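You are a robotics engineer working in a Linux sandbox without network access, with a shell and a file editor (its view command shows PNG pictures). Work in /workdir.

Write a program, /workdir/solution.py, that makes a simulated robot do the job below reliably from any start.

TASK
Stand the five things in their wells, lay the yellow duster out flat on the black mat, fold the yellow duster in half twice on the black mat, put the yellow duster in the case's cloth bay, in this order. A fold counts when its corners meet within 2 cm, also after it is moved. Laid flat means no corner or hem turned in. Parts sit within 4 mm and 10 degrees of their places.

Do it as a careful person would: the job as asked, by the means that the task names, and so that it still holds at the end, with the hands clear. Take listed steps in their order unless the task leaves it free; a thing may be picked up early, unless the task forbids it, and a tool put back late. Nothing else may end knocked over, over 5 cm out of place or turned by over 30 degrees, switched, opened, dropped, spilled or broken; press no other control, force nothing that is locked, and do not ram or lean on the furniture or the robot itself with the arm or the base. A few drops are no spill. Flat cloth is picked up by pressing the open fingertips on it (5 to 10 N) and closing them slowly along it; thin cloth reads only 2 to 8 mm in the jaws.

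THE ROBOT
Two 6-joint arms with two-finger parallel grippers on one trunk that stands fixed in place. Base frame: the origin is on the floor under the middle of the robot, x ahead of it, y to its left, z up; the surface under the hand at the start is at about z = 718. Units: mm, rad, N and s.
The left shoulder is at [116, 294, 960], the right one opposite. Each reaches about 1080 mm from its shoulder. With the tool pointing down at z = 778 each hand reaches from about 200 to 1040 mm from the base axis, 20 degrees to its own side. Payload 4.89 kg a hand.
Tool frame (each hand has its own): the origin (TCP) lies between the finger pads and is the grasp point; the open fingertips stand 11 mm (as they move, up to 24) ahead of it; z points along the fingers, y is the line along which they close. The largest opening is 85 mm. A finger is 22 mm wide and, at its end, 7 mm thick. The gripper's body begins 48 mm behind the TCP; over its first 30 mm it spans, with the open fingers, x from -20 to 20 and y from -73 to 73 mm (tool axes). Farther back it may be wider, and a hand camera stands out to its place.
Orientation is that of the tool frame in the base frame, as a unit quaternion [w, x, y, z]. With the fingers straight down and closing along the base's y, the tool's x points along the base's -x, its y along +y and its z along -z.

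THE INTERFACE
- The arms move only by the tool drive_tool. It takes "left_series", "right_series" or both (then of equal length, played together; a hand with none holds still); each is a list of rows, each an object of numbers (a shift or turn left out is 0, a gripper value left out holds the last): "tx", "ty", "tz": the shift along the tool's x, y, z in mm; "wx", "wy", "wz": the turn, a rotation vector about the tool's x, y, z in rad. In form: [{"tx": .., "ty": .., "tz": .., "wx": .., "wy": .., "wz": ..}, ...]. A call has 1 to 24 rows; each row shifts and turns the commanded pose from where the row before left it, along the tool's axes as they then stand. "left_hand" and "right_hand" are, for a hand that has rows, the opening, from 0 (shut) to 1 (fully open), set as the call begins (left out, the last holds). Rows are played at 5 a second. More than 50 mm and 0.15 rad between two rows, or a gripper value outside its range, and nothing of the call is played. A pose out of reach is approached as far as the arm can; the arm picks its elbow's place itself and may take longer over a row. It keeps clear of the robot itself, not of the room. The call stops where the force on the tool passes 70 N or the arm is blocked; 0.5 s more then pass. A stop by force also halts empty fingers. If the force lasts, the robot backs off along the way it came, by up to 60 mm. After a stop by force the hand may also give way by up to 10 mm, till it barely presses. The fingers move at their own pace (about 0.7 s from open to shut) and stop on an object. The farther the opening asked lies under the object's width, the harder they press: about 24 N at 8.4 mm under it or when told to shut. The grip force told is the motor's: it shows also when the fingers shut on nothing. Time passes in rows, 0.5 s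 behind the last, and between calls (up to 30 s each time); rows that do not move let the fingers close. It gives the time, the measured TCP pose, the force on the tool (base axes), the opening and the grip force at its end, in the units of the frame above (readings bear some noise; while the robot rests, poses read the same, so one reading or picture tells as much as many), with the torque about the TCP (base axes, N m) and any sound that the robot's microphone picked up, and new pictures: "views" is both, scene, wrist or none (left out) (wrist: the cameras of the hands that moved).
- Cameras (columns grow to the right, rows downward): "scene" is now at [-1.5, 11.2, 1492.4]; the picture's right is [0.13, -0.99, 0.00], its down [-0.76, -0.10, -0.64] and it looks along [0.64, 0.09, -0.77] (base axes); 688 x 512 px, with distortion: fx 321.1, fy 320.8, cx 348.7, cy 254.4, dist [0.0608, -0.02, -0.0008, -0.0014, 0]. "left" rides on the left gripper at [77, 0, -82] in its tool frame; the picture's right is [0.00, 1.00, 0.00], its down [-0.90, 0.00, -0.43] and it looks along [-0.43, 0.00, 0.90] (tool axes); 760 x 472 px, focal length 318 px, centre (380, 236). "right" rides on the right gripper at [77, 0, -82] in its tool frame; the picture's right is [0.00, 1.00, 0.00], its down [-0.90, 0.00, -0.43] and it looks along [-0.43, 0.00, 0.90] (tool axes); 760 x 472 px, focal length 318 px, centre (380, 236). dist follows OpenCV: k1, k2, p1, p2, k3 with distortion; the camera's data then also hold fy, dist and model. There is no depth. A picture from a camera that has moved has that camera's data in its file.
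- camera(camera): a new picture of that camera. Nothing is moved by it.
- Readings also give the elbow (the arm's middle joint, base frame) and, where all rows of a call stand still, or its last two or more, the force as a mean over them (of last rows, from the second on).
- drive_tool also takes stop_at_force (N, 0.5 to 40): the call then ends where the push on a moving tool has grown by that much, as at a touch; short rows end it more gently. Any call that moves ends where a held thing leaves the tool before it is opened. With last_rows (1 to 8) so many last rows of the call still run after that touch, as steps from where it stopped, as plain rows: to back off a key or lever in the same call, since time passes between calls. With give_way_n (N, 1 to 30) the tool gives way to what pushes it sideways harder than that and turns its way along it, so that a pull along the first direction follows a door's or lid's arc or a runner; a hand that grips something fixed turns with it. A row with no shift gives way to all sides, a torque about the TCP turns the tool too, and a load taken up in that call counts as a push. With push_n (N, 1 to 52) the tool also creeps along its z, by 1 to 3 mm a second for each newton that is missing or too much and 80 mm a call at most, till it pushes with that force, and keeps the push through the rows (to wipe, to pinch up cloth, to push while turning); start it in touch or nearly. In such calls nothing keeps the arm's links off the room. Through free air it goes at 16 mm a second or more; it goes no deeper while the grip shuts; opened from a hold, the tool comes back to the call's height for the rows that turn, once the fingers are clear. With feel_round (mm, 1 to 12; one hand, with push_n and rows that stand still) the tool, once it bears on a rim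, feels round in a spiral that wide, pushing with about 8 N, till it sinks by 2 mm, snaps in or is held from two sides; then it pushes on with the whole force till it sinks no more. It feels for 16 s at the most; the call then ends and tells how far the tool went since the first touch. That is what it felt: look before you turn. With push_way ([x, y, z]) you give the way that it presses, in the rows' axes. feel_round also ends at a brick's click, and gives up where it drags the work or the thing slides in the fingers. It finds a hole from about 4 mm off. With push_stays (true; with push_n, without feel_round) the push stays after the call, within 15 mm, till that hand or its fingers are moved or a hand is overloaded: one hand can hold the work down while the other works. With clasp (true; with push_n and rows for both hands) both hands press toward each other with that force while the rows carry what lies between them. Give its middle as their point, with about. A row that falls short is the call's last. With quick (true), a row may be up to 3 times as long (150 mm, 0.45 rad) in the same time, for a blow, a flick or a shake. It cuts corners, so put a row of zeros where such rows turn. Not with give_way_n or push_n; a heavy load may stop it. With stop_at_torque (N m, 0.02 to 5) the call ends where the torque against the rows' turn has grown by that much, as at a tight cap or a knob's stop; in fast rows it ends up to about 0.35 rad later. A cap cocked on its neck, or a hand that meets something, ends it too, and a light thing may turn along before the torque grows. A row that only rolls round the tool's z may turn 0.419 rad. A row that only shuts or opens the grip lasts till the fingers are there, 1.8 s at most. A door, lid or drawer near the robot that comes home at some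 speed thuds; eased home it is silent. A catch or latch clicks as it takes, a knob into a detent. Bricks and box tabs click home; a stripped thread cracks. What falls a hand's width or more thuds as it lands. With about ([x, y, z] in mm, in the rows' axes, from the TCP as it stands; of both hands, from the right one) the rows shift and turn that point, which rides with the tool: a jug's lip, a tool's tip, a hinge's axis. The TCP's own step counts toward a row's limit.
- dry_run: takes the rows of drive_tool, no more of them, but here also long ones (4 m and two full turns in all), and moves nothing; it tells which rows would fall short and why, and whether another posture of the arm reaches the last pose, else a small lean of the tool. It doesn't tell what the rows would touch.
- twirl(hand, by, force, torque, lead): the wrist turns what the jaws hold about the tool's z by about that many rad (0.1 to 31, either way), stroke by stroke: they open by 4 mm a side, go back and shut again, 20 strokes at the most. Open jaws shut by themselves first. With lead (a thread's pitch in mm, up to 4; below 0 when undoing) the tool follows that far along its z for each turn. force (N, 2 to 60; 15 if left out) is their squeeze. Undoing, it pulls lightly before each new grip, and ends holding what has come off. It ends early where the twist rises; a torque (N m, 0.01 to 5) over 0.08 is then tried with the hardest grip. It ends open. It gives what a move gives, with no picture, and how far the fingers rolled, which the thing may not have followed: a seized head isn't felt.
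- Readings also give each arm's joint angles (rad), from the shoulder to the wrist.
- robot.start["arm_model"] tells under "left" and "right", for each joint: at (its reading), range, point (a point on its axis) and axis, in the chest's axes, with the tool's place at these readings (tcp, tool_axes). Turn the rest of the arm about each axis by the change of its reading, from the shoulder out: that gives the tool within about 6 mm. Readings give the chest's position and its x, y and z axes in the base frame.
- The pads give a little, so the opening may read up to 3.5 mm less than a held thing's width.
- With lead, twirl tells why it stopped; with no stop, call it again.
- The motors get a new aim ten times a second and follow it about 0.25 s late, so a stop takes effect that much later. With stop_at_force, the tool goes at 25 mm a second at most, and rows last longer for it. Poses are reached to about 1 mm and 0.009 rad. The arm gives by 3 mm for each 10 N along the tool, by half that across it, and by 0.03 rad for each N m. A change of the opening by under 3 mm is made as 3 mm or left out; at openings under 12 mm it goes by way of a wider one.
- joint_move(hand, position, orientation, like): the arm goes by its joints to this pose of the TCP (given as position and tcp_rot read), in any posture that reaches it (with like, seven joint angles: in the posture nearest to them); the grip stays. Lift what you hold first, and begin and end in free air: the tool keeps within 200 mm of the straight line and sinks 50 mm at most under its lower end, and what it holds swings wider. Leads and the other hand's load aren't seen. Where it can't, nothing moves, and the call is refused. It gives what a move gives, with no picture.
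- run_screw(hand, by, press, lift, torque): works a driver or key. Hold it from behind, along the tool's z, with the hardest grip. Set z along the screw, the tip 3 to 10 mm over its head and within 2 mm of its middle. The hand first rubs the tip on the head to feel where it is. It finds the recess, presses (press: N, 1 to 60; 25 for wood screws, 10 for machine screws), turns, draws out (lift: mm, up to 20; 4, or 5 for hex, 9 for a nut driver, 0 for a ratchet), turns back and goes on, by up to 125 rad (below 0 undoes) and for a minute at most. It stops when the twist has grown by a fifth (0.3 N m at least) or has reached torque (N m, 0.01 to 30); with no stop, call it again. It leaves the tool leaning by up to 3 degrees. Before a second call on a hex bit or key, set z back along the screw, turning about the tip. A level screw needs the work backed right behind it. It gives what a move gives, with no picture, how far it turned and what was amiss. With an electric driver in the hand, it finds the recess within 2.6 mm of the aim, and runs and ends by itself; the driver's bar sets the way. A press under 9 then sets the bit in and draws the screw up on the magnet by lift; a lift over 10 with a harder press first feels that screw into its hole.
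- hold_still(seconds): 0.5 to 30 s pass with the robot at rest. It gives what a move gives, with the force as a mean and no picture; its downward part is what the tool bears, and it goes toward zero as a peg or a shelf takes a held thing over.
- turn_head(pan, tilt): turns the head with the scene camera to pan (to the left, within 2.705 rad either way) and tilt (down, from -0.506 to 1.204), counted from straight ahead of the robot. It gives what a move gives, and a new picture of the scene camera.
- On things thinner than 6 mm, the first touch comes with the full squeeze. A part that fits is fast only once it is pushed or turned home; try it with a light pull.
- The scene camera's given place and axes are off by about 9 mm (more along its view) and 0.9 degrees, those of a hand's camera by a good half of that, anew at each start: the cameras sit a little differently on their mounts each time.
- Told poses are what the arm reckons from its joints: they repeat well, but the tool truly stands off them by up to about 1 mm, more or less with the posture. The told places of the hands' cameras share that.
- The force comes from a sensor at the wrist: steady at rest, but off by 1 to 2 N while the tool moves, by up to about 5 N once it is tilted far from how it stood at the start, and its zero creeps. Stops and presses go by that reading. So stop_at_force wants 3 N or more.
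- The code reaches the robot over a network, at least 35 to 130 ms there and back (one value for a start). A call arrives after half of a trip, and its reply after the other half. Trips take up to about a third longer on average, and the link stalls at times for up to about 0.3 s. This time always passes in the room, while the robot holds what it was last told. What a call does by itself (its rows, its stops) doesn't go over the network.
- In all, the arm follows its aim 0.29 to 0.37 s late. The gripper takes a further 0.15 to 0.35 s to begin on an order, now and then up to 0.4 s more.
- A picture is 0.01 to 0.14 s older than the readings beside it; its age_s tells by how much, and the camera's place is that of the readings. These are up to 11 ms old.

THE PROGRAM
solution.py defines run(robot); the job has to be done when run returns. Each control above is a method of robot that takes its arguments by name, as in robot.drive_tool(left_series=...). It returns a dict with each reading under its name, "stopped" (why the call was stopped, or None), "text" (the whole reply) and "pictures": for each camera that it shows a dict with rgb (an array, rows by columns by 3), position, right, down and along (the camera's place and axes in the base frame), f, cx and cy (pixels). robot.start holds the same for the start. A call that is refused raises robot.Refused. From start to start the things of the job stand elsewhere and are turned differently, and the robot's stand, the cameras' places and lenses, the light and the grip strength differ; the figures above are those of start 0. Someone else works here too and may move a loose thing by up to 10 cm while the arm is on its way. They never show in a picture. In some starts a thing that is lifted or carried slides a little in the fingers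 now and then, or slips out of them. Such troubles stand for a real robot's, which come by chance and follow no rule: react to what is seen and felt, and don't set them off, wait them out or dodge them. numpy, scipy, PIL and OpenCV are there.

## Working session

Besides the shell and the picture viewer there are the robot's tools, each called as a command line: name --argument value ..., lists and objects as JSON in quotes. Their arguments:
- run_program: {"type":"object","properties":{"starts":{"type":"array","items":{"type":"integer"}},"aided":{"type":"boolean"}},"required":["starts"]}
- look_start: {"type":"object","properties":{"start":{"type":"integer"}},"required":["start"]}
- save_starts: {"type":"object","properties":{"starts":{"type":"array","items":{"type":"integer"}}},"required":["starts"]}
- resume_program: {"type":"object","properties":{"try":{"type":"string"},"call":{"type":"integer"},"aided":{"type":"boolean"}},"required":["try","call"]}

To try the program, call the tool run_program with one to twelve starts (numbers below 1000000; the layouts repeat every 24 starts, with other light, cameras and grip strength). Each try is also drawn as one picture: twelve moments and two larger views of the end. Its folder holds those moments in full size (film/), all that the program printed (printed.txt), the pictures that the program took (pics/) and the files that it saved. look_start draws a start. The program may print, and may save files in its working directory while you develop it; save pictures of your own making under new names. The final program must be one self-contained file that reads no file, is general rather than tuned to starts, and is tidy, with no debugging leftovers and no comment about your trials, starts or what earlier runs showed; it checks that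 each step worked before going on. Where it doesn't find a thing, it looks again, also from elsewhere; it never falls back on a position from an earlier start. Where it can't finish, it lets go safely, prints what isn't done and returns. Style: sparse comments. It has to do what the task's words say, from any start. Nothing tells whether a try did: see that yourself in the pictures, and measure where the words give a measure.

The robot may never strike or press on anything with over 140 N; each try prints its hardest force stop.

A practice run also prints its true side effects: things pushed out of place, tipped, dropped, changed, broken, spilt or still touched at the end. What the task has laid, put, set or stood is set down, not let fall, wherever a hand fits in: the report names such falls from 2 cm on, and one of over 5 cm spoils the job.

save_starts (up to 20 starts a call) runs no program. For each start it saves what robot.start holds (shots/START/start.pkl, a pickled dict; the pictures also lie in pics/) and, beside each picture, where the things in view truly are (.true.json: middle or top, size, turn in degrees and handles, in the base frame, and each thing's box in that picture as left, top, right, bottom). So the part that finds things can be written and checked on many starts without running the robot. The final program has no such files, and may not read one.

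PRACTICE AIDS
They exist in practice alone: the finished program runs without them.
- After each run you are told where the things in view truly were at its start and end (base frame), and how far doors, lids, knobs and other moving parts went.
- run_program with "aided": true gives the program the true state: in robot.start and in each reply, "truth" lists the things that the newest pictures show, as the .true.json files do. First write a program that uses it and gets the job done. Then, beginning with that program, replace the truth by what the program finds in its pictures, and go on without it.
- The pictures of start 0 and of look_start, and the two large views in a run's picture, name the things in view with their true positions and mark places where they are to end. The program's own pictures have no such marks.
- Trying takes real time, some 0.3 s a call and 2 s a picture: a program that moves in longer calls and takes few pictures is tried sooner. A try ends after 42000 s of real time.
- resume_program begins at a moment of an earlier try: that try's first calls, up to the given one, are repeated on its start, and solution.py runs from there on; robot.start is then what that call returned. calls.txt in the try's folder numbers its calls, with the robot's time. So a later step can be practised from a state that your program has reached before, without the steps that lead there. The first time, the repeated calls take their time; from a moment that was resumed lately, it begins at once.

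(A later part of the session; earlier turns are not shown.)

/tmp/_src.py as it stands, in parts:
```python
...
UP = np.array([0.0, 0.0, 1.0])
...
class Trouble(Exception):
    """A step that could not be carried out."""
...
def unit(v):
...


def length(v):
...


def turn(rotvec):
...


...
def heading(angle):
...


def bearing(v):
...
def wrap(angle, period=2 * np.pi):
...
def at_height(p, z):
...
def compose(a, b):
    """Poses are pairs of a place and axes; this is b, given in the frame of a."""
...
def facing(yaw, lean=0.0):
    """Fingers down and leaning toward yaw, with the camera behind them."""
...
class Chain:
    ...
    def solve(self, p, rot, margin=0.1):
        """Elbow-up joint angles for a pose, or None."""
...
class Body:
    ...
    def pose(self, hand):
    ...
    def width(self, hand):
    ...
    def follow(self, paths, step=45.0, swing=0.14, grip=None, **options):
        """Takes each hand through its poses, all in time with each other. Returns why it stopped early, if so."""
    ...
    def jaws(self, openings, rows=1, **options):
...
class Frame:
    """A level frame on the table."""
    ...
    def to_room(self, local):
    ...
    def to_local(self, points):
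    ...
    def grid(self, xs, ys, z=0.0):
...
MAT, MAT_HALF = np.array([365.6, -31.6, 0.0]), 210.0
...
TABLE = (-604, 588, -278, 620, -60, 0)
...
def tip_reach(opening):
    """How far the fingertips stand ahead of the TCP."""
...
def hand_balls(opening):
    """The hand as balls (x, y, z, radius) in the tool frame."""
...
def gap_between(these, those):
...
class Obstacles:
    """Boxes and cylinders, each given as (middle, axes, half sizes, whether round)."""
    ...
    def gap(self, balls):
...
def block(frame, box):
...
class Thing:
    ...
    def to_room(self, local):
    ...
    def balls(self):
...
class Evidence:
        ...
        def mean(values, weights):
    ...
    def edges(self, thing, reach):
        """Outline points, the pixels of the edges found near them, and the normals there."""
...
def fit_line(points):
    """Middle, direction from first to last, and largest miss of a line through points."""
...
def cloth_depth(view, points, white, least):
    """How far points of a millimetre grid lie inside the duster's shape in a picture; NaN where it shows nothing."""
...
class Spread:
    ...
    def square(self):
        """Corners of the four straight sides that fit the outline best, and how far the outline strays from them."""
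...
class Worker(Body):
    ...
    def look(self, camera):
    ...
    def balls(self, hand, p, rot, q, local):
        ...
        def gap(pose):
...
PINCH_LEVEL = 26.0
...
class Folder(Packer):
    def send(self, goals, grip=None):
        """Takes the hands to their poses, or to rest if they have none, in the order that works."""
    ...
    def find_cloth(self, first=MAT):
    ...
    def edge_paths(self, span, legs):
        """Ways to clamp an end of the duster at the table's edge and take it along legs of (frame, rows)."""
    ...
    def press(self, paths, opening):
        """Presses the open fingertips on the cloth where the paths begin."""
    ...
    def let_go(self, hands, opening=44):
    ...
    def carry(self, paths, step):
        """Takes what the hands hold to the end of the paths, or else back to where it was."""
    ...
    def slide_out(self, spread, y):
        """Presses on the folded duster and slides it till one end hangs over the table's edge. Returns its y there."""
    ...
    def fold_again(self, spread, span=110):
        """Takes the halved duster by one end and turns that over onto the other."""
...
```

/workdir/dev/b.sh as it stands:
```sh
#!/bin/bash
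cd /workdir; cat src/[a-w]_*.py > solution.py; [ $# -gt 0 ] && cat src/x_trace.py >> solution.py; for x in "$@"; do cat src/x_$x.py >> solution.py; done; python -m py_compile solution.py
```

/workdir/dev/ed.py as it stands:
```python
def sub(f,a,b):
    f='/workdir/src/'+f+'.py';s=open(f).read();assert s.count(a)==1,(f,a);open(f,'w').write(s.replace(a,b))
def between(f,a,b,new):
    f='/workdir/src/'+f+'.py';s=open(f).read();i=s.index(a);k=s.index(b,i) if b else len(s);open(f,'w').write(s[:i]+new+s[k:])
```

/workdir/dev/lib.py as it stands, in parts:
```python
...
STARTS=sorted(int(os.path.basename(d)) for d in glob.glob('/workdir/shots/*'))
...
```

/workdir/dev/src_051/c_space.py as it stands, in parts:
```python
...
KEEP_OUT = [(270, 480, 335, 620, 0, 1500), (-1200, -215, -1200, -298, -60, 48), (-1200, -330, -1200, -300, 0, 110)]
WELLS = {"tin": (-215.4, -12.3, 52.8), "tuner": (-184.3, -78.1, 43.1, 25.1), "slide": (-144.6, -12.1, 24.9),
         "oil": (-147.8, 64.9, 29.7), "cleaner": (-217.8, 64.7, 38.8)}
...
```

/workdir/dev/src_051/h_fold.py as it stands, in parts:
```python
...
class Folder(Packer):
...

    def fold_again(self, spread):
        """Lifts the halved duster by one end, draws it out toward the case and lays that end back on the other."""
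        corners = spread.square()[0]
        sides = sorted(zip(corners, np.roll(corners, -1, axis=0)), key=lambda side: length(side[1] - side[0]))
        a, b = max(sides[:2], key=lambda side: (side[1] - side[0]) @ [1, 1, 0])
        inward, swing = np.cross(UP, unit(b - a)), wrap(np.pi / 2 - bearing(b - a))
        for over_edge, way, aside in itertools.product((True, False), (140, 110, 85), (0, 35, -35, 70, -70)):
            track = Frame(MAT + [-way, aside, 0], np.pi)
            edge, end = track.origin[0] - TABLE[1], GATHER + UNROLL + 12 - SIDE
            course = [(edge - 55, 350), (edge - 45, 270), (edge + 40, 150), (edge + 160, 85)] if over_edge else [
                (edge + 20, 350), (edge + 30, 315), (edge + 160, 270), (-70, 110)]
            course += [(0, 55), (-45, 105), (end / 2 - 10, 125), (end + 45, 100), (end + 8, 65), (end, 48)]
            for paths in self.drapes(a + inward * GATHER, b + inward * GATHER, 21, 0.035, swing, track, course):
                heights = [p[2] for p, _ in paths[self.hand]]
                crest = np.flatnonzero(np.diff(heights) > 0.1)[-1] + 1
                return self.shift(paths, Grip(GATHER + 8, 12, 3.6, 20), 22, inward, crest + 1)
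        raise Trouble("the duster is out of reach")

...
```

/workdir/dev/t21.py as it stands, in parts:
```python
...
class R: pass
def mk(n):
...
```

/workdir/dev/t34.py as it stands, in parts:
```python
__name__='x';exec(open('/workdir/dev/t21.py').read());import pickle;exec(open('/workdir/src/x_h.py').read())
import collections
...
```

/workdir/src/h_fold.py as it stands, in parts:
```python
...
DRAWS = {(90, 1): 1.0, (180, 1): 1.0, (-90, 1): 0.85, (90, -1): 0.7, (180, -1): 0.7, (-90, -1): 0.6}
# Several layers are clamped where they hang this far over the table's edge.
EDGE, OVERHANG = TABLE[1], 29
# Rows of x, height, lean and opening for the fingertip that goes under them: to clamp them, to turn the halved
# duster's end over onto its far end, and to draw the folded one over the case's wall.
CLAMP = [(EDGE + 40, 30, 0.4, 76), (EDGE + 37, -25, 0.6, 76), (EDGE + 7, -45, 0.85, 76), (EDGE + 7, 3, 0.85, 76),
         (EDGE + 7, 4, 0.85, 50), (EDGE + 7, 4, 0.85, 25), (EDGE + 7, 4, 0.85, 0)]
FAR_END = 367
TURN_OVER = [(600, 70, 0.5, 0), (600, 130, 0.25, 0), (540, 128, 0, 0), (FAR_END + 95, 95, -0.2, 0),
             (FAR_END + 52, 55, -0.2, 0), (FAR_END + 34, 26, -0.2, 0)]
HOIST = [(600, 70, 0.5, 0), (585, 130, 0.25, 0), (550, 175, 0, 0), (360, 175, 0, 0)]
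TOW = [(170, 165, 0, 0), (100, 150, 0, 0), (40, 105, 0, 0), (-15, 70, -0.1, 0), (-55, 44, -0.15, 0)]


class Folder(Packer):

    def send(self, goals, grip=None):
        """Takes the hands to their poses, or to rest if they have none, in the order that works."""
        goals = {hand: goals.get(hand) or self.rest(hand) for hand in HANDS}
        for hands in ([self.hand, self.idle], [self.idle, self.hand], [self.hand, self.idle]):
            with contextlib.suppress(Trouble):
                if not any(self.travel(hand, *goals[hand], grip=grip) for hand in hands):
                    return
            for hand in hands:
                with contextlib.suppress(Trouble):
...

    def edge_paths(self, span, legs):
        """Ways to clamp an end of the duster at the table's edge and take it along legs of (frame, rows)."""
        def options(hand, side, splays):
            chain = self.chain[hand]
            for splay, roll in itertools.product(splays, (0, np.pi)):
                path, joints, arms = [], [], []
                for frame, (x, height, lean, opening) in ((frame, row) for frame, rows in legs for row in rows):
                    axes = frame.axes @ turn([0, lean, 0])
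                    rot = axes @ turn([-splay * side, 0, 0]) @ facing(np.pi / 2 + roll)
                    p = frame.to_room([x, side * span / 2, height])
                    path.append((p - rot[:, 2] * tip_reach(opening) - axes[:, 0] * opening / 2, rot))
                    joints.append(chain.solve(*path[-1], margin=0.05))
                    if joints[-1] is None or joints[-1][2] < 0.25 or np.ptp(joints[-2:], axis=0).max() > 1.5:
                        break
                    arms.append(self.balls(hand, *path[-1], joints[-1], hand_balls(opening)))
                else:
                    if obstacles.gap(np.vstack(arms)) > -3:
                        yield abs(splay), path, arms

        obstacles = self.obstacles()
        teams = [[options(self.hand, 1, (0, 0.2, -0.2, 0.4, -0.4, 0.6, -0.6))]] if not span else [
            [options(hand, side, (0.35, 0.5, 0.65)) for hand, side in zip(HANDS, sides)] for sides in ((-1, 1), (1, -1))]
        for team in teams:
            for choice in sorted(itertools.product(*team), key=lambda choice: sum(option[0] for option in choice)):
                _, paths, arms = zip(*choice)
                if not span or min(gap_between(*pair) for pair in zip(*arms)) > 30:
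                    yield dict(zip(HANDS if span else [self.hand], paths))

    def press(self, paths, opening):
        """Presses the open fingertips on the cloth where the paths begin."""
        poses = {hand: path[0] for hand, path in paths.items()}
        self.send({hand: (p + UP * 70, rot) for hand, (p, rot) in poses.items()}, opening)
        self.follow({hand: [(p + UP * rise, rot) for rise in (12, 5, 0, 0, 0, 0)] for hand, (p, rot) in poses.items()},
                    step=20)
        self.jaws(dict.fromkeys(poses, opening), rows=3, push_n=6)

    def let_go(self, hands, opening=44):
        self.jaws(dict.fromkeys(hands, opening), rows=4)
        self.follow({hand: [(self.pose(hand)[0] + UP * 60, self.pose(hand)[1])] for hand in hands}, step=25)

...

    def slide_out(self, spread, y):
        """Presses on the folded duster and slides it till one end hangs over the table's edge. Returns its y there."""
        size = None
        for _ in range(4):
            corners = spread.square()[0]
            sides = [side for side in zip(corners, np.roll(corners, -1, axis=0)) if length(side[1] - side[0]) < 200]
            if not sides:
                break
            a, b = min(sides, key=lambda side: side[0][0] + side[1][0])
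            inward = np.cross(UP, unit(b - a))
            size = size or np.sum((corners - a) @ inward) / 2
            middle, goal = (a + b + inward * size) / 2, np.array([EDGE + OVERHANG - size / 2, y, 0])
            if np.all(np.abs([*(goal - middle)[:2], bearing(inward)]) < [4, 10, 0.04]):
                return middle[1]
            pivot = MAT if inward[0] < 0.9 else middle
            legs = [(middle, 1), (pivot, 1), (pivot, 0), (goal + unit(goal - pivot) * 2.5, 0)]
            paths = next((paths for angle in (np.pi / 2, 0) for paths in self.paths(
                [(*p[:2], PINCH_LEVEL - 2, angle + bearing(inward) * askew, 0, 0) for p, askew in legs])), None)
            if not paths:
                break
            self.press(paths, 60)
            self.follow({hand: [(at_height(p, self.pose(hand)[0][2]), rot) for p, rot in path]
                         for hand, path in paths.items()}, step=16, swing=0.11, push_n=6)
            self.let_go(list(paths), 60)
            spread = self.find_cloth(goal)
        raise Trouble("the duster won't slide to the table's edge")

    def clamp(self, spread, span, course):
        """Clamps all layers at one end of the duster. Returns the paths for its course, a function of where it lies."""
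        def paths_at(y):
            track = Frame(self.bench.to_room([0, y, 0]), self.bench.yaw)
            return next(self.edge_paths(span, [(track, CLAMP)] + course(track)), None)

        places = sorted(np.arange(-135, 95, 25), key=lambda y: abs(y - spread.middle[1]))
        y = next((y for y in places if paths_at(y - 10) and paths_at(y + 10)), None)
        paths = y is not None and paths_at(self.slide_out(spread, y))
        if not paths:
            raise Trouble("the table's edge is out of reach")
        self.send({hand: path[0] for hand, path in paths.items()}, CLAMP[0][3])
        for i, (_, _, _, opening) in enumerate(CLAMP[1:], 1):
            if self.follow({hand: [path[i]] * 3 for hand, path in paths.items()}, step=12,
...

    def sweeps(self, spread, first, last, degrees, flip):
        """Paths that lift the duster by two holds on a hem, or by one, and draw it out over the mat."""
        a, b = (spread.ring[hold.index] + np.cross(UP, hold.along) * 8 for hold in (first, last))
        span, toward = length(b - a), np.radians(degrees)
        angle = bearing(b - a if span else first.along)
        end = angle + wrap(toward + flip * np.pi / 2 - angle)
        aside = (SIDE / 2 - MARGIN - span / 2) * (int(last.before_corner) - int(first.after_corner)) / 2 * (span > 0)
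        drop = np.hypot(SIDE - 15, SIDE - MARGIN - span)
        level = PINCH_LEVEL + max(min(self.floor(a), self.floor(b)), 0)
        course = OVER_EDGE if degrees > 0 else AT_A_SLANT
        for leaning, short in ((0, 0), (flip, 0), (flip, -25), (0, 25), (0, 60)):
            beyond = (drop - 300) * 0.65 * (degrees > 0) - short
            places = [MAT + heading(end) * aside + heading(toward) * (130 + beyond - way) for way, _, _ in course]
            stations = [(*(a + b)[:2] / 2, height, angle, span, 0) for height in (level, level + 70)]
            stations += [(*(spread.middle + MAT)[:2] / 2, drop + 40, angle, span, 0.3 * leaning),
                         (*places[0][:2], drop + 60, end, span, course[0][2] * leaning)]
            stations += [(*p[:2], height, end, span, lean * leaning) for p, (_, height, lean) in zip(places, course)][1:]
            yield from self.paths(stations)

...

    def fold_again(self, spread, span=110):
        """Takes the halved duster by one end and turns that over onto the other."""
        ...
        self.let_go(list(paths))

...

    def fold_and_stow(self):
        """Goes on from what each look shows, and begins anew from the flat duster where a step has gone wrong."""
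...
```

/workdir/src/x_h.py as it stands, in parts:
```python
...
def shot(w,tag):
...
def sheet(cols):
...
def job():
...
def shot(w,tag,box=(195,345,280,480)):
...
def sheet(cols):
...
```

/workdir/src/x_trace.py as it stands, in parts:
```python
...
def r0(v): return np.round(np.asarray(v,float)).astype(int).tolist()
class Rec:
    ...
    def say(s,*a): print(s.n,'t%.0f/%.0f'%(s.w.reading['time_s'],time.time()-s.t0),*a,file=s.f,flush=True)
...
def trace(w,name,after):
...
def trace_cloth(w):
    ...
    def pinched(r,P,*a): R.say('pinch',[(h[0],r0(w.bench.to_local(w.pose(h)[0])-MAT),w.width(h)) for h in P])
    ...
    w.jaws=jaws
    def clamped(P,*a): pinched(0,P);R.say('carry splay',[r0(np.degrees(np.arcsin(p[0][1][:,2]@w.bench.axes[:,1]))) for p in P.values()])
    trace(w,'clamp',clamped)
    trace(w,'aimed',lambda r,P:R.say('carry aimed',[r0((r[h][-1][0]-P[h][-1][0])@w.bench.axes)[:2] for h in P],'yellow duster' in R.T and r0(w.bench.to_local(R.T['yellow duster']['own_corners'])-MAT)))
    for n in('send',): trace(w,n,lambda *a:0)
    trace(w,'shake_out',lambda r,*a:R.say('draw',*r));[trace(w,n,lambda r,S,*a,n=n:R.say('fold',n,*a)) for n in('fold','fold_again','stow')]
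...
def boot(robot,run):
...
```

View /workdir/dev/m2.png

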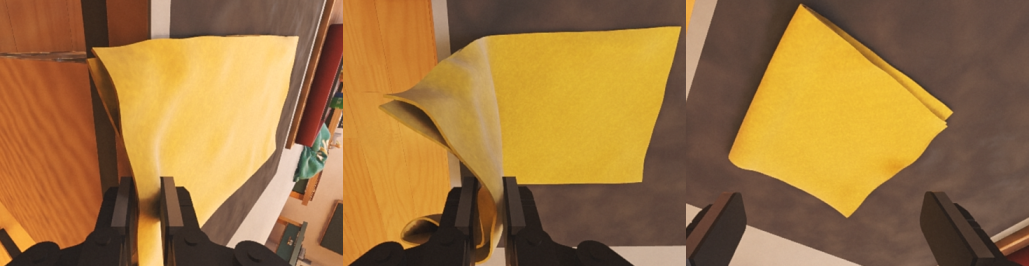

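```bash
cd /workdir && python - <<'E'
exec(open('dev/ed.py').read())
between('h_fold','# Several layers are','\n\nclass Folder','''# Several layers are clamped where they hang this far over the table's edge.
OVERHANG = 32
# Rows of x from that edge, height, lean and opening for the fingertip that goes under them: to clamp them, to turn
# the halved duster's end over onto its far end, and to hoist the folded one. TOW, along the case, lays it in the bay.
CLAMP = [(45, 30, 0.6, 76), (40, -30, 0.8, 76), (6, -50, 1.1, 76), (6, -24, 1.1, 76), (14, -4, 1.1, 76),
         (12, 4, 1.1, 50), (12, 4, 1.1, 25), (12, 4, 1.1, 0)]
FAR_END = -221
TURN_OVER = [(12, 70, 0.6, 0), (12, 130, 0.25, 0), (-48, 128, 0, 0), (FAR_END + 110, 95, -0.3, 0),
             (FAR_END + 52, 55, -0.3, 0), (FAR_END + 34, 26, -0.3, 0)]
HOIST = [(12, 70, 0.6, 0), (-3, 130, 0.25, 0), (-40, 175, 0, 0), (-230, 175, 0, 0)]
TOW = [(170, 165, 0, 0), (100, 150, 0, 0), (40, 105, 0, 0), (-15, 70, -0.1, 0), (-50, 44, -0.2, 0)]
''')
between('h_fold','    def edge_paths(','    def press','''    def edge_path(self, legs):
        """Poses with which the working hand's lower fingertip follows legs of (frame, rows), or None."""
        chain, obstacles, rest = self.chain[self.hand], self.obstacles(), self.rest(self.idle)
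        idle = self.balls(self.idle, *rest, self.chain[self.idle].solve(*rest), hand_balls(85))
        for splay, roll in itertools.product((0, 0.2, -0.2, 0.4, -0.4, 0.6, -0.6), (0, np.pi)):
            path, last = [], None
            for frame, (x, height, lean, opening) in ((frame, row) for frame, rows in legs for row in rows):
                axes = frame.axes @ turn([0, lean, 0])
                rot = axes @ turn([splay, 0, 0]) @ facing(np.pi / 2 + roll)
                p = frame.to_room([x, 0, height]) - rot[:, 2] * tip_reach(opening) - axes[:, 0] * opening / 2
                q = chain.solve(p, rot)
                if q is None or q[2] < 0.3 or path and np.abs(q - last).max() > 1.2:
                    break
                arm = self.balls(self.hand, p, rot, q, hand_balls(opening))
                if obstacles.gap(arm) < -1 or gap_between(arm, idle) < 40 or (p - rot[:, 2] * chain.hand)[0] < 240:
                    break
                path, last = path + [(p, rot)], q
            else:
                return path
        return None

''')
sub('h_fold','''        self.follow({hand: [(self.pose(hand)[0] + UP * 60, self.pose(hand)[1])] for hand in hands}, step=25)''','''        self.follow({hand: [compose(self.pose(hand), (UP * -60, np.eye(3)))] for hand in hands}, step=25)''')
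between('h_fold','    def slide_out(','    def sweeps','''    def slide_out(self, spread, y):
        """Presses on the folded duster and slides it till one end hangs over the table's edge near y.

        Returns the place and the bearing at which its middle line crosses the edge.
        """
        size = None
        for _ in range(4):
            corners = spread.square()[0]
            middles = (corners + np.roll(corners, 1, axis=0)) / 2
            far, near = max(zip(middles, np.roll(middles, 2, axis=0)),
                            key=lambda line: 4 * length(line[1] - line[0]) + line[1][0] - line[0][0])
            size, askew = size or length(near - far), bearing(near - far)
            middle, goal = far + heading(askew) * size / 2, np.array([TABLE[1] + OVERHANG - size / 2, y, 0])
            if np.all(np.abs([*(goal - middle)[:2], askew]) < [4, 10, 0.06]):
                return far[1] + (TABLE[1] - far[0]) * askew, askew
            pivot = MAT if abs(askew) > 0.4 else middle
            legs = [(middle, askew), (pivot, askew), (pivot, 0), (goal + unit(goal - pivot) * 1.5, 0)]
            paths = next((paths for angle in (np.pi / 2, 0) for paths in self.paths(
                [(*p[:2], PINCH_LEVEL - 2, angle + turned, 0, 0) for p, turned in legs])), None)
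            if not paths:
                break
            self.press(paths, 60)
            self.follow({hand: [(at_height(p, self.pose(hand)[0][2]), rot) for p, rot in path]
                         for hand, path in paths.items()}, step=16, swing=0.11, push_n=6)
            self.let_go(list(paths), 60)
            spread = self.find_cloth(goal)
        raise Trouble("the duster won't slide to the table's edge")

    def clamp(self, spread, rows, *legs):
        """Clamps all layers at one end of the duster. Returns the hand's path from there along the rows and legs."""
        def path_at(y, askew=0.0):
            track = Frame(self.bench.to_room([TABLE[1], y, 0]), self.bench.yaw + askew)
            return self.edge_path([(track, CLAMP + rows), *legs])

        def stopped(i):
            return self.follow({self.hand: [path[i]] * 3}, step=12, grip={self.hand: CLAMP[i][3]})

        places = sorted(np.arange(-130, 80, 20), key=lambda y: abs(y - spread.middle[1]))
        y = next((y for y in places if path_at(y - 20, -0.06) and path_at(y + 20, 0.06)), None)
        path = y is not None and path_at(*self.slide_out(spread, y))
        if not path:
            raise Trouble("the table's edge is out of reach")
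        self.send({self.hand: path[0]}, CLAMP[0][3])
        done = next((i for i in range(1, len(CLAMP)) if stopped(i)), len(CLAMP)) - 1
        if CLAMP[done][3] == 0 and self.width(self.hand) > 0.6:
            return path[done:]
        for i in range(done, -1, -1):
            stopped(i)
        raise Trouble("the duster's end was missed")

    def aimed(self, path):
        """Shifts and turns the path so that the duster's held end comes down on its far end."""
        p, rot = path[-1]
        yaw = self.bench.yaw + wrap(bearing(rot[:, 1]) - self.bench.yaw, np.pi)
        tip = at_height(p + rot[:, 2] * tip_reach(0), self.bench.origin[2])
        planned = Frame(tip + heading(yaw) * (FAR_END - TURN_OVER[-1][0]), yaw)
        xs, ys = np.arange(-70, 90), np.arange(-130, 130)
        self.jaws({self.hand: 0})
        mask = cloth_depth(self.look(self.hand), planned.grid(xs, ys, 3), self.white, 0.15) > 0
        hem = np.where(mask, xs, np.inf).min(axis=1)
        rows = np.flatnonzero(hem < np.sort(hem)[70] + 20)
        if not 140 < len(rows) < 180:
            return path
        middle, along, _ = fit_line(np.column_stack([hem, ys, 0 * ys])[rows[12:-12]])
        swing = turn(UP * (bearing(along) - np.pi / 2))
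        return [(planned.to_room(middle) + swing @ (p - planned.origin), swing @ rot) for p, rot in path]

''')
between('h_fold','    def fold_again(','    def fold_and_stow','''    def fold_again(self, spread):
        """Takes the halved duster by one end and turns that over onto the other."""
        path = self.clamp(spread, TURN_OVER)
        self.carry({self.hand: path[:4]}, 20)
        self.carry({self.hand: self.aimed(path[3:])}, 20)
        self.let_go([self.hand])

    def stow(self, spread):
        """Lifts the folded duster by its last fold and draws it into the bay."""
        self.carry({self.hand: self.clamp(spread, HOIST, (self.case, TOW))}, 18)
        self.let_go([self.hand])

''')
between('x_trace','    def clamped(','    for n in(\'send\'','''    def clamped(P,*a): pinched(0,[w.hand]);R.say('carry splay',r0(np.degrees(np.arcsin(P[0][1][:,2]@w.bench.axes[:,1]))))
    trace(w,'clamp',clamped)
    trace(w,'aimed',lambda r,P:R.say('carry aimed',r is not P and r0((r[-1][0]-P[-1][0])@w.bench.axes)[:2],'yellow duster' in R.T and r0(w.bench.to_local(R.T['yellow duster']['own_corners'])-MAT)))
''')
E
cat > dev/t35.py <<'E'
__name__='x';exec(open('/workdir/dev/t21.py').read())
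res=collections.defaultdict(list)
for n in STARTS:
    w=mk(n)
    for name,rows,legs in(('one',TURN_OVER,[]),('stow',HOIST,[(w.case,TOW)])):
        ok=[]
        for y in(-135,-85,-35,15,65,90):
            t=Frame(w.bench.to_room([588,y,0]),w.bench.yaw);P=w.edge_path([(t,CLAMP+rows)]+legs)
            ok.append(99 if not P else abs(np.degrees(np.arcsin(P[0][1][:,2]@w.bench.axes[:,1]))))
        res[name].append(ok)
for k,v in res.items():
    v=np.array(v);print(k,(v<99).sum(0),np.median(v,0).round(),'few:',[(n,(r<99).sum().item()) for n,r in zip(STARTS,v) if (r<99).sum()<3],np.percentile(v.min(1),[50,75,90]).round())
E
python dev/t35.py;dev/b.sh h e; rm -f dev/shots.pkl; echo "051_start3003 [('fold_again',),('stow',)]" > dev/which; python dev/mock.py 051_start3003 174 2>&1 | grep -v '^ ' | cut -c1-200
```

```text
one [57 60 58 59 65 65] [23. 11. 23. 11. 11. 11.] few: [(5, 0), (11, 0), (12, 2), (13, 0), (16, 0), (19, 0), (35, 0), (43, 0), (44, 0), (59, 0), (67, 0), (68, 0), (100, 0), (116, 0), (1004, 0), (2002, 0), (2004, 2), (2009, 0), (2011, 0), (2012, 0), (2027, 0), (2029, 0), (2032, 0), (2034, 0), (2035, 0)] [ 0. 99. 99.]
stow [ 5 29 45 51 63 65] [99. 99. 23. 17. 11. 11.] few: [(1, 2), (2, 2), (5, 0), (6, 2), (7, 2), (10, 2), (11, 0), (12, 2), (13, 0), (16, 0), (19, 0), (25, 1), (35, 0), (43, 0), (44, 0), (49, 2), (59, 0), (67, 0), (68, 0), (100, 0), (116, 0), (1004, 0), (1009, 1), (2002, 0), (2004, 2), (2009, 0), (2011, 0), (2012, 0), (2017, 2), (2018, 2), (2023, 2), (2026, 2), (2027, 0), (2029, 0), (2032, 0), (2034, 0), (2035, 0)] [11. 99. 99.]
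051_start3003 [('fold_again',),('stow',)]
the duster won't slide to the table's edge
Traceback (most recent call last):
ValueError: need at least one array to concatenate
```

```bash
cd /workdir && cat > dev/t37.py <<'E'
__name__='x';exec(open('/workdir/dev/t21.py').read())
W=[mk(n) for n in STARTS]
print('robot axis in bench',np.percentile([w.bench.to_local([0,0,0])[:2] for w in W],[0,5,50,95,100],axis=0).round().tolist(),'yaw',np.percentile([np.degrees(w.bench.yaw) for w in W],[0,5,50,95,100]).round())
for lean in(.7,.85,1.0):
  for y in(-100,-30,70):
    out=[]
    for w in W:
        ch=w.chain[w.hand];rest=w.rest(w.idle);idle=w.balls(w.idle,*rest,w.chain[w.idle].solve(*rest),hand_balls(85));best=(-99,0,0)
        for sp in(0,.2,-.2,.4,-.4):
          for roll in(0,np.pi):
            axes=w.bench.axes@turn([0,lean,0]);rot=axes@turn([sp,0,0])@facing(np.pi/2+roll);p=w.bench.to_room([600,y,-45])-rot[:,2]*14-axes[:,0]*38;q=ch.solve(p,rot)
            if q is None: continue
            arm=w.balls(w.hand,p,rot,q,hand_balls(76));best=max(best,(min(gap_between(arm,idle),40),-abs(sp),(p-rot[:,2]*ch.hand)[0],gap_between(arm,idle)))
        out.append(best if len(best)==4 else (-99,0,0,-99))
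    out=np.array(out);print(lean,y,'gap',np.percentile(out[:,3],[0,3,10,25]).round(),'wrist x',np.percentile(out[:,2],[0,3,10,25]).round(),'splayed',(out[:,1]<0).sum())
print(ch.hand)
E
python dev/t37.py
```

```text
robot axis in bench [[354.0, -849.0], [654.0, -574.0], [788.0, -501.0], [876.0, -246.0], [888.0, 27.0]] yaw [-180. -141. -133. -129. -129.]
0.7 -100 gap [40. 45. 47. 68.] wrist x [ 83. 175. 273. 286.] splayed 21
0.7 -30 gap [15. 18. 37. 71.] wrist x [ 89. 198. 251. 324.] splayed 13
0.7 70 gap [ 55.  58.  64. 102.] wrist x [ 98. 236. 316. 362.] splayed 30
0.85 -100 gap [-4.  1. 17. 47.] wrist x [ 51. 145. 182. 263.] splayed 24
0.85 -30 gap [19. 22. 27. 51.] wrist x [ 58. 172. 219. 240.] splayed 17
0.85 70 gap [57. 58. 64. 90.] wrist x [ 67. 210. 292. 313.] splayed 34
1.0 -100 gap [20. 21. 25. 45.] wrist x [ 24. 122. 153. 171.] splayed 33
1.0 -30 gap [29. 35. 39. 49.] wrist x [ 30. 149. 200. 223.] splayed 24
1.0 70 gap [64. 70. 74. 80.] wrist x [ 39. 187. 267. 296.] splayed 35
242.00306422367365
```

```bash
cd /workdir && python - <<'E'
exec(open('dev/ed.py').read())
between('h_fold','CLAMP = ','FAR_END = ','''CLAMP = [(42, 30, 0.5, 76), (40, -25, 0.65, 76), (5, -46, 0.85, 76), (5, -36, 0.85, 76), (16, -16, 0.85, 76),
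         (12, 4, 0.85, 76), (12, 4, 0.85, 50), (12, 4, 0.85, 25), (12, 4, 0.85, 0)]
''')
sub('h_fold','''gap_between(arm, idle) < 40 or (p - rot[:, 2] * chain.hand)[0] < 240:''','''gap_between(arm, idle) < 35 or trunk.gap(arm[arm[:, 3] < 50]) < 25:''')
sub('h_fold','''        for splay, roll in itertools.product((0, 0.2,''','''        trunk = Obstacles([block(Frame([0, 0, 0], 0.0), box) for box in TRUNK])
        for splay, roll in itertools.product((0, 0.2,''')
sub('c_space','''WELLS = {''','''TRUNK = [(-300, 150, -400, 400, 0, 810), (-300, 75, -130, 130, 0, 1600)]
WELLS = {''')
E
python dev/t35.py
cat > src/x_e2.py <<'E'
def run(robot):
    run,variants=job();R,w=boot(robot,run);C=corners(w);h=w.hand
    for rows in variants:
        L=rows[-1][2];rows=[(42,30,.5,76),(40,-25,.65,76)]+[(*r,76) for r in rows]+[(*rows[-1],o) for o in(50,25,0)]
        P=w.edge_path([(Frame(w.bench.to_room([588,C[2:,1].mean()+79,0]),w.bench.yaw),rows)])
        if not P: print('no path');continue
        w.send({h:P[0]},76)
        for i in range(1,len(P)):
            w.follow({h:[P[i]]*2},step=12,grip={h:rows[i][3]})
            if i in(len(P)-4,len(P)-1): C=corners(w);shot(w,str(w.width(h)),(150,360,240,520))
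        print(w.width(h),r0(C))
        for i in range(len(P)-2,-1,-1): w.follow({h:[P[i]]*2},step=12,grip={h:rows[i][3]})
    sheet(6)
E
dev/b.sh h e2; rm -f dev/shots.pkl; echo "051_start3003 [[(5,-46,.85),(5,-36,.85),(16,-16,.85),(12,4,.85)],[(5,-46,.85),(5,-36,.85),(20,-12,.85),(16,4,.85)],[(5,-50,1.1),(5,-28,1.1),(14,-6,1.1),(12,4,1.1)]]" > dev/which
```

```text
one [64 63 63 67 67 66] [23. 11.  0.  0.  0.  6.] few: [(5, 0), (11, 0), (13, 0), (16, 2), (19, 0), (35, 0), (43, 0), (44, 0), (59, 0), (67, 0), (68, 0), (100, 0), (116, 0), (1004, 0), (2002, 1), (2009, 0), (2011, 0), (2012, 0), (2027, 0), (2029, 0), (2032, 2), (2034, 0), (2035, 0)] [ 0. 11. 99.]
stow [37 45 55 64 67 66] [99. 23. 11. 11. 11. 11.] few: [(2, 2), (5, 0), (7, 2), (11, 0), (13, 0), (16, 2), (19, 0), (35, 0), (43, 0), (44, 0), (59, 0), (67, 0), (68, 0), (100, 0), (116, 0), (1004, 0), (2002, 1), (2009, 0), (2011, 0), (2012, 0), (2018, 2), (2027, 0), (2029, 0), (2032, 2), (2034, 0), (2035, 0)] [11. 23. 99.]
```

resume_program --try "070_start3003" --call 240 --aided true

```text
start 3003: the program ran to its end; ended at 596 s after 61 calls; force stops 0; side effects: none; picture: runs/071_start3003/film.png
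truly, at the start (base frame, mm): brass slide middle [689.0, 355.0, 753.0], turned -118.0 degrees; fret paste tin middle [970.0, 596.0, 743.0], turned -28.0 degrees; pocket tuner middle [846.0, 573.0, 734.0], turned 56.0 degrees; gloss cleaner bottle middle [758.0, 390.0, 766.0], turned 141.0 degrees; string oil bottle middle [879.0, 515.0, 757.0], turned 148.0 degrees; yellow duster middle [682.0, 50.0, 727.0], its own corners [[615.0, 13.0, 712.0], [692.0, 54.0, 713.0], [806.0, 79.0, 712.0], [676.0, -57.0, 712.0]], 32% lying open; black mat top [655.0, 33.0, 711.0], turned 47.0 degrees; case's cloth bay top [926.0, 280.0, 728.0], turned -133.0 degrees
truly, at the end (base frame, mm): brass slide middle [1016.0, 394.0, 765.0], turned -128.0 degrees; fret paste tin middle [1064.0, 447.0, 755.0], turned -38.0 degrees; pocket tuner middle [993.0, 469.0, 758.0], turned 48.0 degrees; gloss cleaner bottle middle [1122.0, 397.0, 778.0], turned -79.0 degrees; string oil bottle middle [1074.0, 345.0, 769.0], turned 158.0 degrees; yellow duster middle [547.0, -114.0, 712.0], its own corners [[536.0, -7.0, 714.0], [536.0, -8.0, 712.0], [542.0, -13.0, 718.0], [547.0, -11.0, 717.0]], 25% lying open; black mat top [655.0, 33.0, 711.0], turned 47.0 degrees
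051_start3003 [[(5,-46,.85),(5,-36,.85),(16,-16,.85),(12,4,.85)],[(5,-46,.85),(5,-36,.85),(20,-12,.85),(16,4,.85)],[(5,-50,1.1),(5,-28,1.1),(14,-6,1.1),(12,4,1.1)]]
4.8 [[473, -92, 2], [475, -91, 0], [474, -82, 6], [468, -80, 5]]
4.8 [[476, -92, 2], [478, -91, 0], [476, -82, 6], [471, -81, 5]]
5.5 [[476, -92, 2], [477, -91, 0], [476, -83, 7], [471, -81, 5]]
```

View /workdir/dev/m1.png

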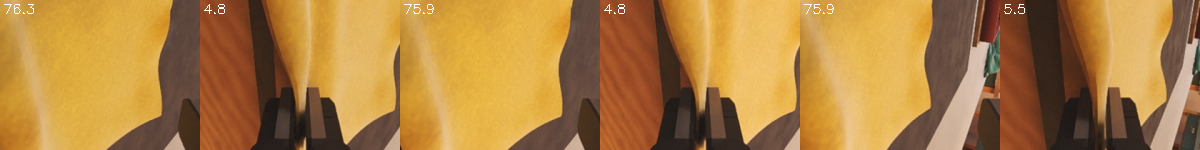

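```bash
cd /workdir && grep -n camera runs/070_start3003/calls.txt | tail -25 | cut -d' ' -f1 | tr '\n' ' '; tail -1 runs/070_start3003/calls.txt | cut -c1-100; cat > dev/t37.py <<'E'
__name__='x';exec(open('/workdir/dev/t21.py').read())
trunk = Obstacles([block(Frame([0, 0, 0], 0.0), box) for box in TRUNK])
for n in(5,11,13,100,2034):
    w=mk(n);ch=w.chain[w.hand];rest=w.rest(w.idle);idle=w.balls(w.idle,*rest,w.chain[w.idle].solve(*rest),hand_balls(85));print(n,w.hand,rest[0],w.bench.to_local([0,0,0]).round(),np.degrees(w.bench.yaw).round())
    for y in(-100,70):
      o=[]
      for sp in(-.4,0,.4):
          for roll in(0,np.pi):
            axes=w.bench.axes@turn([0,.85,0]);rot=axes@turn([sp,0,0])@facing(np.pi/2+roll);p=w.bench.to_room([600,y,-45])-rot[:,2]*14-axes[:,0]*38;q=ch.solve(p,rot)
            if q is None: o.append('-');continue
            arm=w.balls(w.hand,p,rot,q,hand_balls(76));o.append('%d/%d'%(gap_between(arm,idle),trunk.gap(arm[arm[:,3]<50])))
      print('  ',y,*o)
E
python dev/t37.py
```

```text
174:174 179:179 182:182 185:185 196:196 199:199 202:202 211:211 213:213 215:215 217:217 220:220 224:224 225:225 229:229 232:232 235:235 246:246 249:249 252:252 261:261 265:265 268:268 272:272 273:273 273 577.2 s camera
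5 left [ 480. -560. 1080.] [ 650. -530. -716.] -133.0
   -100 50/94 50/118 -31/59 -31/59 3/-3 3/-3
   70 - - - - 58/60 -
11 left [ 480. -560. 1080.] [ 684. -533. -713.] -138.0
   -100 42/95 42/112 -28/51 -28/51 5/-19 -
   70 - - - - 63/50 -
13 left [ 480. -560. 1080.] [ 682. -543. -714.] -136.0
   -100 - - -18/65 -18/65 10/-15 -
   70 - - - - 72/68 -
100 left [ 360. -200. 1080.] [ 830.   20. -730.] -175.0
   -100 217/-68 - 205/-57 205/-57 - -
   70 72/-58 - 142/-84 142/-84 195/-66 195/-66
2034 left [ 360. -200. 1080.] [ 875.   27. -730.] -180.0
   -100 229/-49 229/-49 197/-32 197/-32 - -
   70 87/-32 - 155/-49 155/-49 194/-67 194/-67
```

```bash
cd /workdir && cat > dev/t37.py <<'E'
__name__='x';exec(open('/workdir/dev/t21.py').read())
trunk = Obstacles([block(Frame([0, 0, 0], 0.0), box) for box in TRUNK])
def why(w,frame,rows,splay,roll):
    chain=w.chain[w.hand];last=None
    for i,(x,height,lean,opening) in enumerate(rows):
        axes = frame.axes @ turn([0, lean, 0]);rot = axes @ turn([splay, 0, 0]) @ facing(np.pi / 2 + roll)
        p = frame.to_room([x, 0, height]) - rot[:, 2] * tip_reach(opening) - axes[:, 0] * opening / 2;q = chain.solve(p, rot)
        if q is None: return 'N%d'%i if chain.solve(p,rot,-9) is None else 'J%d'%i
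        if q[2]<.3: return 'E%d'%i
        if i and np.abs(q-last).max()>1.2: return 'W%d.%d'%(i,np.abs(q-last).argmax())
        last=q;arm = w.balls(w.hand, p, rot, q, hand_balls(opening))
        if ob.gap(arm)<-1: return 'O%d'%i
        if gap_between(arm,idle)<35: return 'I%d'%i
        if trunk.gap(arm[arm[:,3]<50])<25: return 'T%d'%i
    return 'ok'
for n in(5,11,13,19,100,2034):
    w=mk(n);ob=w.obstacles();rest=w.rest(w.idle);idle=w.balls(w.idle,*rest,w.chain[w.idle].solve(*rest),hand_balls(85));print(n)
    for p,a in(((588,-130),0),((588,70),0),((250,-278),-np.pi/2),((400,-278),-np.pi/2)):
        print('  ',p,*[why(w,Frame(w.bench.to_room([*p,0]),w.bench.yaw+a),CLAMP+TURN_OVER,sp,roll) for sp in(-.6,-.3,0,.3,.6) for roll in(0,np.pi)])
print(w.chain['left'].range.T)
E
python dev/t37.py
```

```text
5
   (588, -130) E1 E1 I0 I0 I0 I0 I0 I0 I0 J0
   (588, 70) N0 N0 N0 N0 N0 N0 I5 I5 I0 J0
   (250, -278) T1 T1 T4 T4 ok ok ok ok O2 ok
   (400, -278) T0 T0 T1 T1 T1 T1 T2 T2 O2 ok
11
   (588, -130) N1 N1 I0 I0 I0 I0 I0 I0 I0 J0
   (588, 70) N0 N0 N0 N0 N0 N0 I5 J0 I0 J0
   (250, -278) T7 O2 ok ok ok ok ok ok O2 ok
   (400, -278) T0 T0 T1 T1 T1 T1 ok ok O2 ok
13
   (588, -130) N1 N1 I1 I1 I0 I0 I0 I0 I0 J0
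   (588, 70) N0 N0 N0 N0 N0 N0 I9 J0 O2 J0
   (250, -278) T7 O2 ok ok ok ok ok ok O2 ok
   (400, -278) T1 T1 T1 T1 T1 T1 ok ok O2 ok
19
   (588, -130) N0 N0 I0 I0 I0 I0 I0 J0 I0 J0
   (588, 70) N0 N0 N0 N0 N0 N0 I0 J0 I0 J0
   (250, -278) ok O2 ok ok ok ok ok ok O2 ok
   (400, -278) T1 T1 T1 T1 T4 T4 ok ok O2 ok
100
   (588, -130) T0 J0 T0 T0 J0 J0 N0 N0 N0 N0
   (588, 70) T0 J0 T0 J0 T0 T0 T0 T0 T0 T0
   (250, -278) J0 O2 J10 ok J11 ok J11 ok O2 ok
   (400, -278) N0 N0 J0 J0 J11 ok J11 ok O2 ok
2034
   (588, -130) T0 T0 T0 T0 J0 J0 J0 J0 N0 N0
   (588, 70) T0 J0 T0 T0 T0 T0 T0 T0 T0 T0
   (250, -278) J0 O2 J0 ok J10 ok J11 ok O2 ok
   (400, -278) J0 J0 J11 ok J11 ok J11 ok O2 ok
[[-2.97 -1.66  0.03 -1.15 -2.97 -3.05]
 [ 2.97  1.95  2.86  4.76  2.97  3.05]]
```

```bash
cd /workdir && python - <<'E'
exec(open('dev/ed.py').read())
sub('h_fold','''# Several layers are clamped where they hang this far over the table's edge.
OVERHANG = 32
''','''# Several layers are clamped where they hang this far over one of the table's edges.
OVERHANG, EDGES = 32, [Frame([TABLE[1], MAT[1], 0], 0.0), Frame([MAT[0], TABLE[2], 0], -np.pi / 2)]
''')
sub('h_fold','(-40, 175, 0, 0), (-230, 175, 0, 0)]','(-40, 175, 0, 0)]')
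sub('h_fold','np.abs(q - last).max() > 1.2:','np.abs(q - last).max() > 1.6:')
between('h_fold','    def slide_out(','        self.send({self.hand: path[0]}, CLAMP','''    def slide_out(self, spread, lead, track):
        """Presses on the folded duster and slides it till the end that faces lead hangs over the table's edge.

        track is a frame on that edge, in the bench frame. Returns the one on which the duster then truly lies.
        """
        size = None
        for _ in range(4):
            corners = spread.square()[0]
            middles = (corners + np.roll(corners, 1, axis=0)) / 2
            far, near = max(zip(middles, np.roll(middles, 2, axis=0)),
                            key=lambda line: 3 * length(line[1] - line[0]) + (line[1] - line[0]) @ heading(lead))
            size, angle, lead = size or length(near - far), bearing(near - far), track.yaw
            middle, goal = far + heading(angle) * size / 2, track.to_room([OVERHANG - size / 2, 0, 0])
            askew = wrap(angle - lead)
            if np.all(np.abs((goal - middle) @ track.axes + UP * askew) < [4, 10, 0.06]):
                return Frame(far - heading(angle) * track.to_local(far)[0], angle)
            pivot = MAT if abs(askew) > 0.4 else middle
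            legs = [(middle, askew), (pivot, askew), (pivot, 0), (goal + unit(goal - pivot) * 1.5, 0)]
            paths = next((paths for yaw in (lead + np.pi / 2, lead) for paths in self.paths(
                [(*p[:2], PINCH_LEVEL - 2, yaw + turned, 0, 0) for p, turned in legs])), None)
            if not paths:
                break
            self.press(paths, 60)
            self.follow({hand: [(at_height(p, self.pose(hand)[0][2]), rot) for p, rot in path]
                         for hand, path in paths.items()}, step=16, swing=0.11, push_n=6)
            self.let_go(list(paths), 60)
            spread = self.find_cloth(goal)
        raise Trouble("the duster won't slide to the table's edge")

    def track_path(self, track, rows, in_case):
        return self.edge_path([(Frame(self.bench.to_room(track.origin), self.bench.yaw + track.yaw), CLAMP + rows),
                               (Frame(self.case.origin, self.case.yaw + track.yaw - wrap(track.yaw, np.pi / 2)), in_case)])

    def choose_track(self, middle, lead, *course):
        """The handiest place on the table's edges from which the hand can follow the course."""
        tracks = [Frame(edge.to_room([0, y, 0]), edge.yaw) for edge in EDGES for y in np.arange(-105, 106, 15)]
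        for track in sorted(tracks, key=lambda t: abs(t.to_local(middle)[1]) + 200 * abs(wrap(t.yaw - lead, np.pi))):
            if all(self.track_path(Frame(track.to_room([0, 15 * side, 0]), track.yaw + 0.05 * side), *course)
                   for side in (-1, 1)):
                return track
        raise Trouble("the table's edges are out of reach")

    def clamp(self, spread, lead, *course):
        """Clamps all layers at the end of the duster that faces lead. Returns the hand's path along its course."""
        def stopped(i):
            return self.follow({self.hand: [path[i]] * 2}, step=12, grip={self.hand: CLAMP[i][3]})

        self.track = self.slide_out(spread, lead, self.choose_track(spread.middle, lead, *course))
        path = self.track_path(self.track, *course)
        if not path:
            raise Trouble("the duster's end is out of reach")
''')
sub('h_fold','''        p, rot = path[-1]
        yaw = self.bench.yaw + wrap(bearing(rot[:, 1]) - self.bench.yaw, np.pi)
        tip = at_height(p + rot[:, 2] * tip_reach(0), self.bench.origin[2])
        planned = Frame(tip + heading(yaw) * (FAR_END - TURN_OVER[-1][0]), yaw)
''','''        planned = Frame(self.bench.to_room(self.track.to_room([FAR_END, 0, 0])), self.bench.yaw + self.track.yaw)
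''')
sub('h_fold','''        path = self.clamp(spread, TURN_OVER)
''','''        long_side = max(np.diff(spread.square()[0], axis=0), key=length)
        path = self.clamp(spread, bearing(long_side * (long_side @ [1, -1, 0])), TURN_OVER, [])
''')
sub('h_fold','self.clamp(spread, HOIST, (self.case, TOW))','self.clamp(spread, self.track.yaw, HOIST, TOW)')
sub('h_fold','''class Folder(Packer):
''','''class Folder(Packer):
    track = EDGES[0]
''')
E
cat > dev/t35.py <<'E'
__name__='x';exec(open('/workdir/dev/t21.py').read())
res=collections.defaultdict(list)
for n in STARTS:
    w=mk(n)
    for lead in(0,-np.pi/2):
      for name,c in(('flip',(TURN_OVER,[])),('stow',(HOIST,TOW))):
        t0=time.time()
        try: t=w.choose_track(MAT,lead,*c);P=w.track_path(t,*c);res[name,round(lead)].append((n,t.yaw==lead,abs(np.degrees(np.arcsin(P[0][1][:,2]@w.bench.axes@t.axes[:,1]))),time.time()-t0))
        except Trouble: print('none',n,name,lead)
for k,v in res.items():
    v=np.array(v);print(k,len(v),'same edge',v[:,1].sum(),'splay',np.percentile(v[:,2],[50,75,90,100]).round(),'time',v[:,3].max().round())
E
python dev/t35.py;dev/b.sh h e2; rm -f dev/shots.pkl; echo "051_start3003 [[(5,-46,.85),(5,-36,.85),(16,-16,.85),(12,4,.85)],[(5,-46,.85),(5,-36,.85),(20,-12,.85),(16,4,.85)],[(7,-46,.85),(7,4,.85)]]" > dev/which
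```

```text
none 5 stow 0
none 5 stow -1.5707963267948966
none 11 stow 0
none 11 stow -1.5707963267948966Traceback (most recent call last):
  File "/workdir/dev/t35.py", line 8, in <module>
    try: t=w.choose_track(MAT,lead,*c);P=w.track_path(t,*c);res[name,round(lead)].append((n,t.yaw==lead,abs(np.degrees(np.arcsin(P[0][1][:,2]@w.bench.axes@t.axes[:,1]))),time.time()-t0))
                                                                                                                                 ~^^^
TypeError: 'NoneType' object is not subscriptable
```

resume_program --try "070_start3003" --call 202 --aided true

```text
start 3003: the program ran to its end; ended at 533 s after 57 calls; force stops 0; side effects: none; picture: runs/072_start3003/film.png
truly, at the start (base frame, mm): brass slide middle [689.0, 355.0, 753.0], turned -118.0 degrees; fret paste tin middle [970.0, 596.0, 743.0], turned -28.0 degrees; pocket tuner middle [846.0, 573.0, 734.0], turned 56.0 degrees; gloss cleaner bottle middle [758.0, 390.0, 766.0], turned 141.0 degrees; string oil bottle middle [879.0, 515.0, 757.0], turned 148.0 degrees; yellow duster middle [682.0, 50.0, 727.0], its own corners [[615.0, 13.0, 712.0], [692.0, 54.0, 713.0], [806.0, 79.0, 712.0], [676.0, -57.0, 712.0]], 32% lying open; black mat top [655.0, 33.0, 711.0], turned 47.0 degrees; case's cloth bay top [926.0, 280.0, 728.0], turned -133.0 degrees
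truly, at the end (base frame, mm): brass slide middle [1016.0, 394.0, 765.0], turned -128.0 degrees; fret paste tin middle [1064.0, 447.0, 755.0], turned -38.0 degrees; pocket tuner middle [993.0, 469.0, 758.0], turned 48.0 degrees; gloss cleaner bottle middle [1122.0, 397.0, 778.0], turned -79.0 degrees; string oil bottle middle [1074.0, 345.0, 769.0], turned 158.0 degrees; yellow duster middle [604.0, -56.0, 711.0], its own corners [[651.0, 112.0, 714.0], [651.0, 110.0, 712.0], [466.0, -112.0, 679.0], [455.0, -116.0, 688.0]], 49% lying open; black mat top [655.0, 33.0, 711.0], turned 47.0 degrees
051_start3003 [[(5,-46,.85),(5,-36,.85),(16,-16,.85),(12,4,.85)],[(5,-46,.85),(5,-36,.85),(20,-12,.85),(16,4,.85)],[(7,-46,.85),(7,4,.85)]]
12.8 [[304, -89, 2], [305, -88, 0], [619, -75, -15], [618, -77, -9]]
2.4 [[305, -89, 2], [306, -89, 0], [612, -63, -23], [618, -76, -13]]
2.9 [[310, -89, 2], [311, -87, 0], [615, -62, -26], [621, -71, -14]]
```

View /workdir/dev/m1.png

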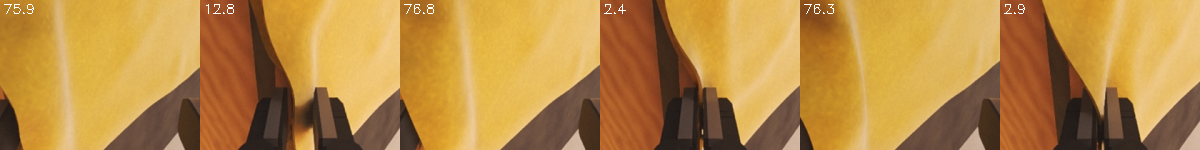

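```bash
cd /workdir; python - <<'E'
exec(open('dev/ed.py').read())
between('h_fold','CLAMP = ','FAR_END = ','''CLAMP = [(40, 30, 0.45, 76), (37, -25, 0.6, 76), (7, -45, 0.85, 76), (7, 4, 0.85, 76), (7, 4, 0.85, 50),
         (7, 4, 0.85, 25), (7, 4, 0.85, 0)]
''')
sub('h_fold','OVERHANG, EDGES = 32,','OVERHANG, EDGES = 30,')
sub('h_fold','(FAR_END + 52, 55, -0.3, 0), (FAR_END + 34, 26, -0.3, 0)]','(FAR_END + 56, 55, -0.3, 0), (FAR_END + 36, 26, -0.3, 0)]')
sub('h_fold','[(12, 70, 0.6, 0), (12, 130','[(12, 70, 0.5, 0), (12, 130')
sub('h_fold','[(12, 70, 0.6, 0), (-3, 130','[(12, 70, 0.5, 0), (-3, 130')
sub('h_fold','np.abs(q - last).max() > 1.6:','np.abs(q - last).max() > 3:')
between('h_fold','    def track_path(','    def choose_track','''    def track_path(self, track, rows, in_case):
        first = Frame(self.bench.to_room(track.origin), self.bench.yaw + track.yaw), CLAMP + rows
        paths = (self.edge_path([first, (Frame(self.case.origin, self.case.yaw + edge.yaw), in_case)]) for edge in EDGES)
        return next(filter(None, paths), None)

''')
sub('h_fold','for side in (-1, 1)):\n                return track','for side in (0, -1, 1)):\n                return track')
E
python dev/t35.py
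```

```text
('flip', 0) 88 same edge 68.0 splay [ 0.  0. 23. 34.] time 0.0
('stow', 0) 88 same edge 68.0 splay [11. 14. 23. 34.] time 1.0
('flip', -2) 88 same edge 88.0 splay [11. 23. 34. 34.] time 0.0
('stow', -2) 88 same edge 88.0 splay [23. 23. 34. 34.] time 0.0
```

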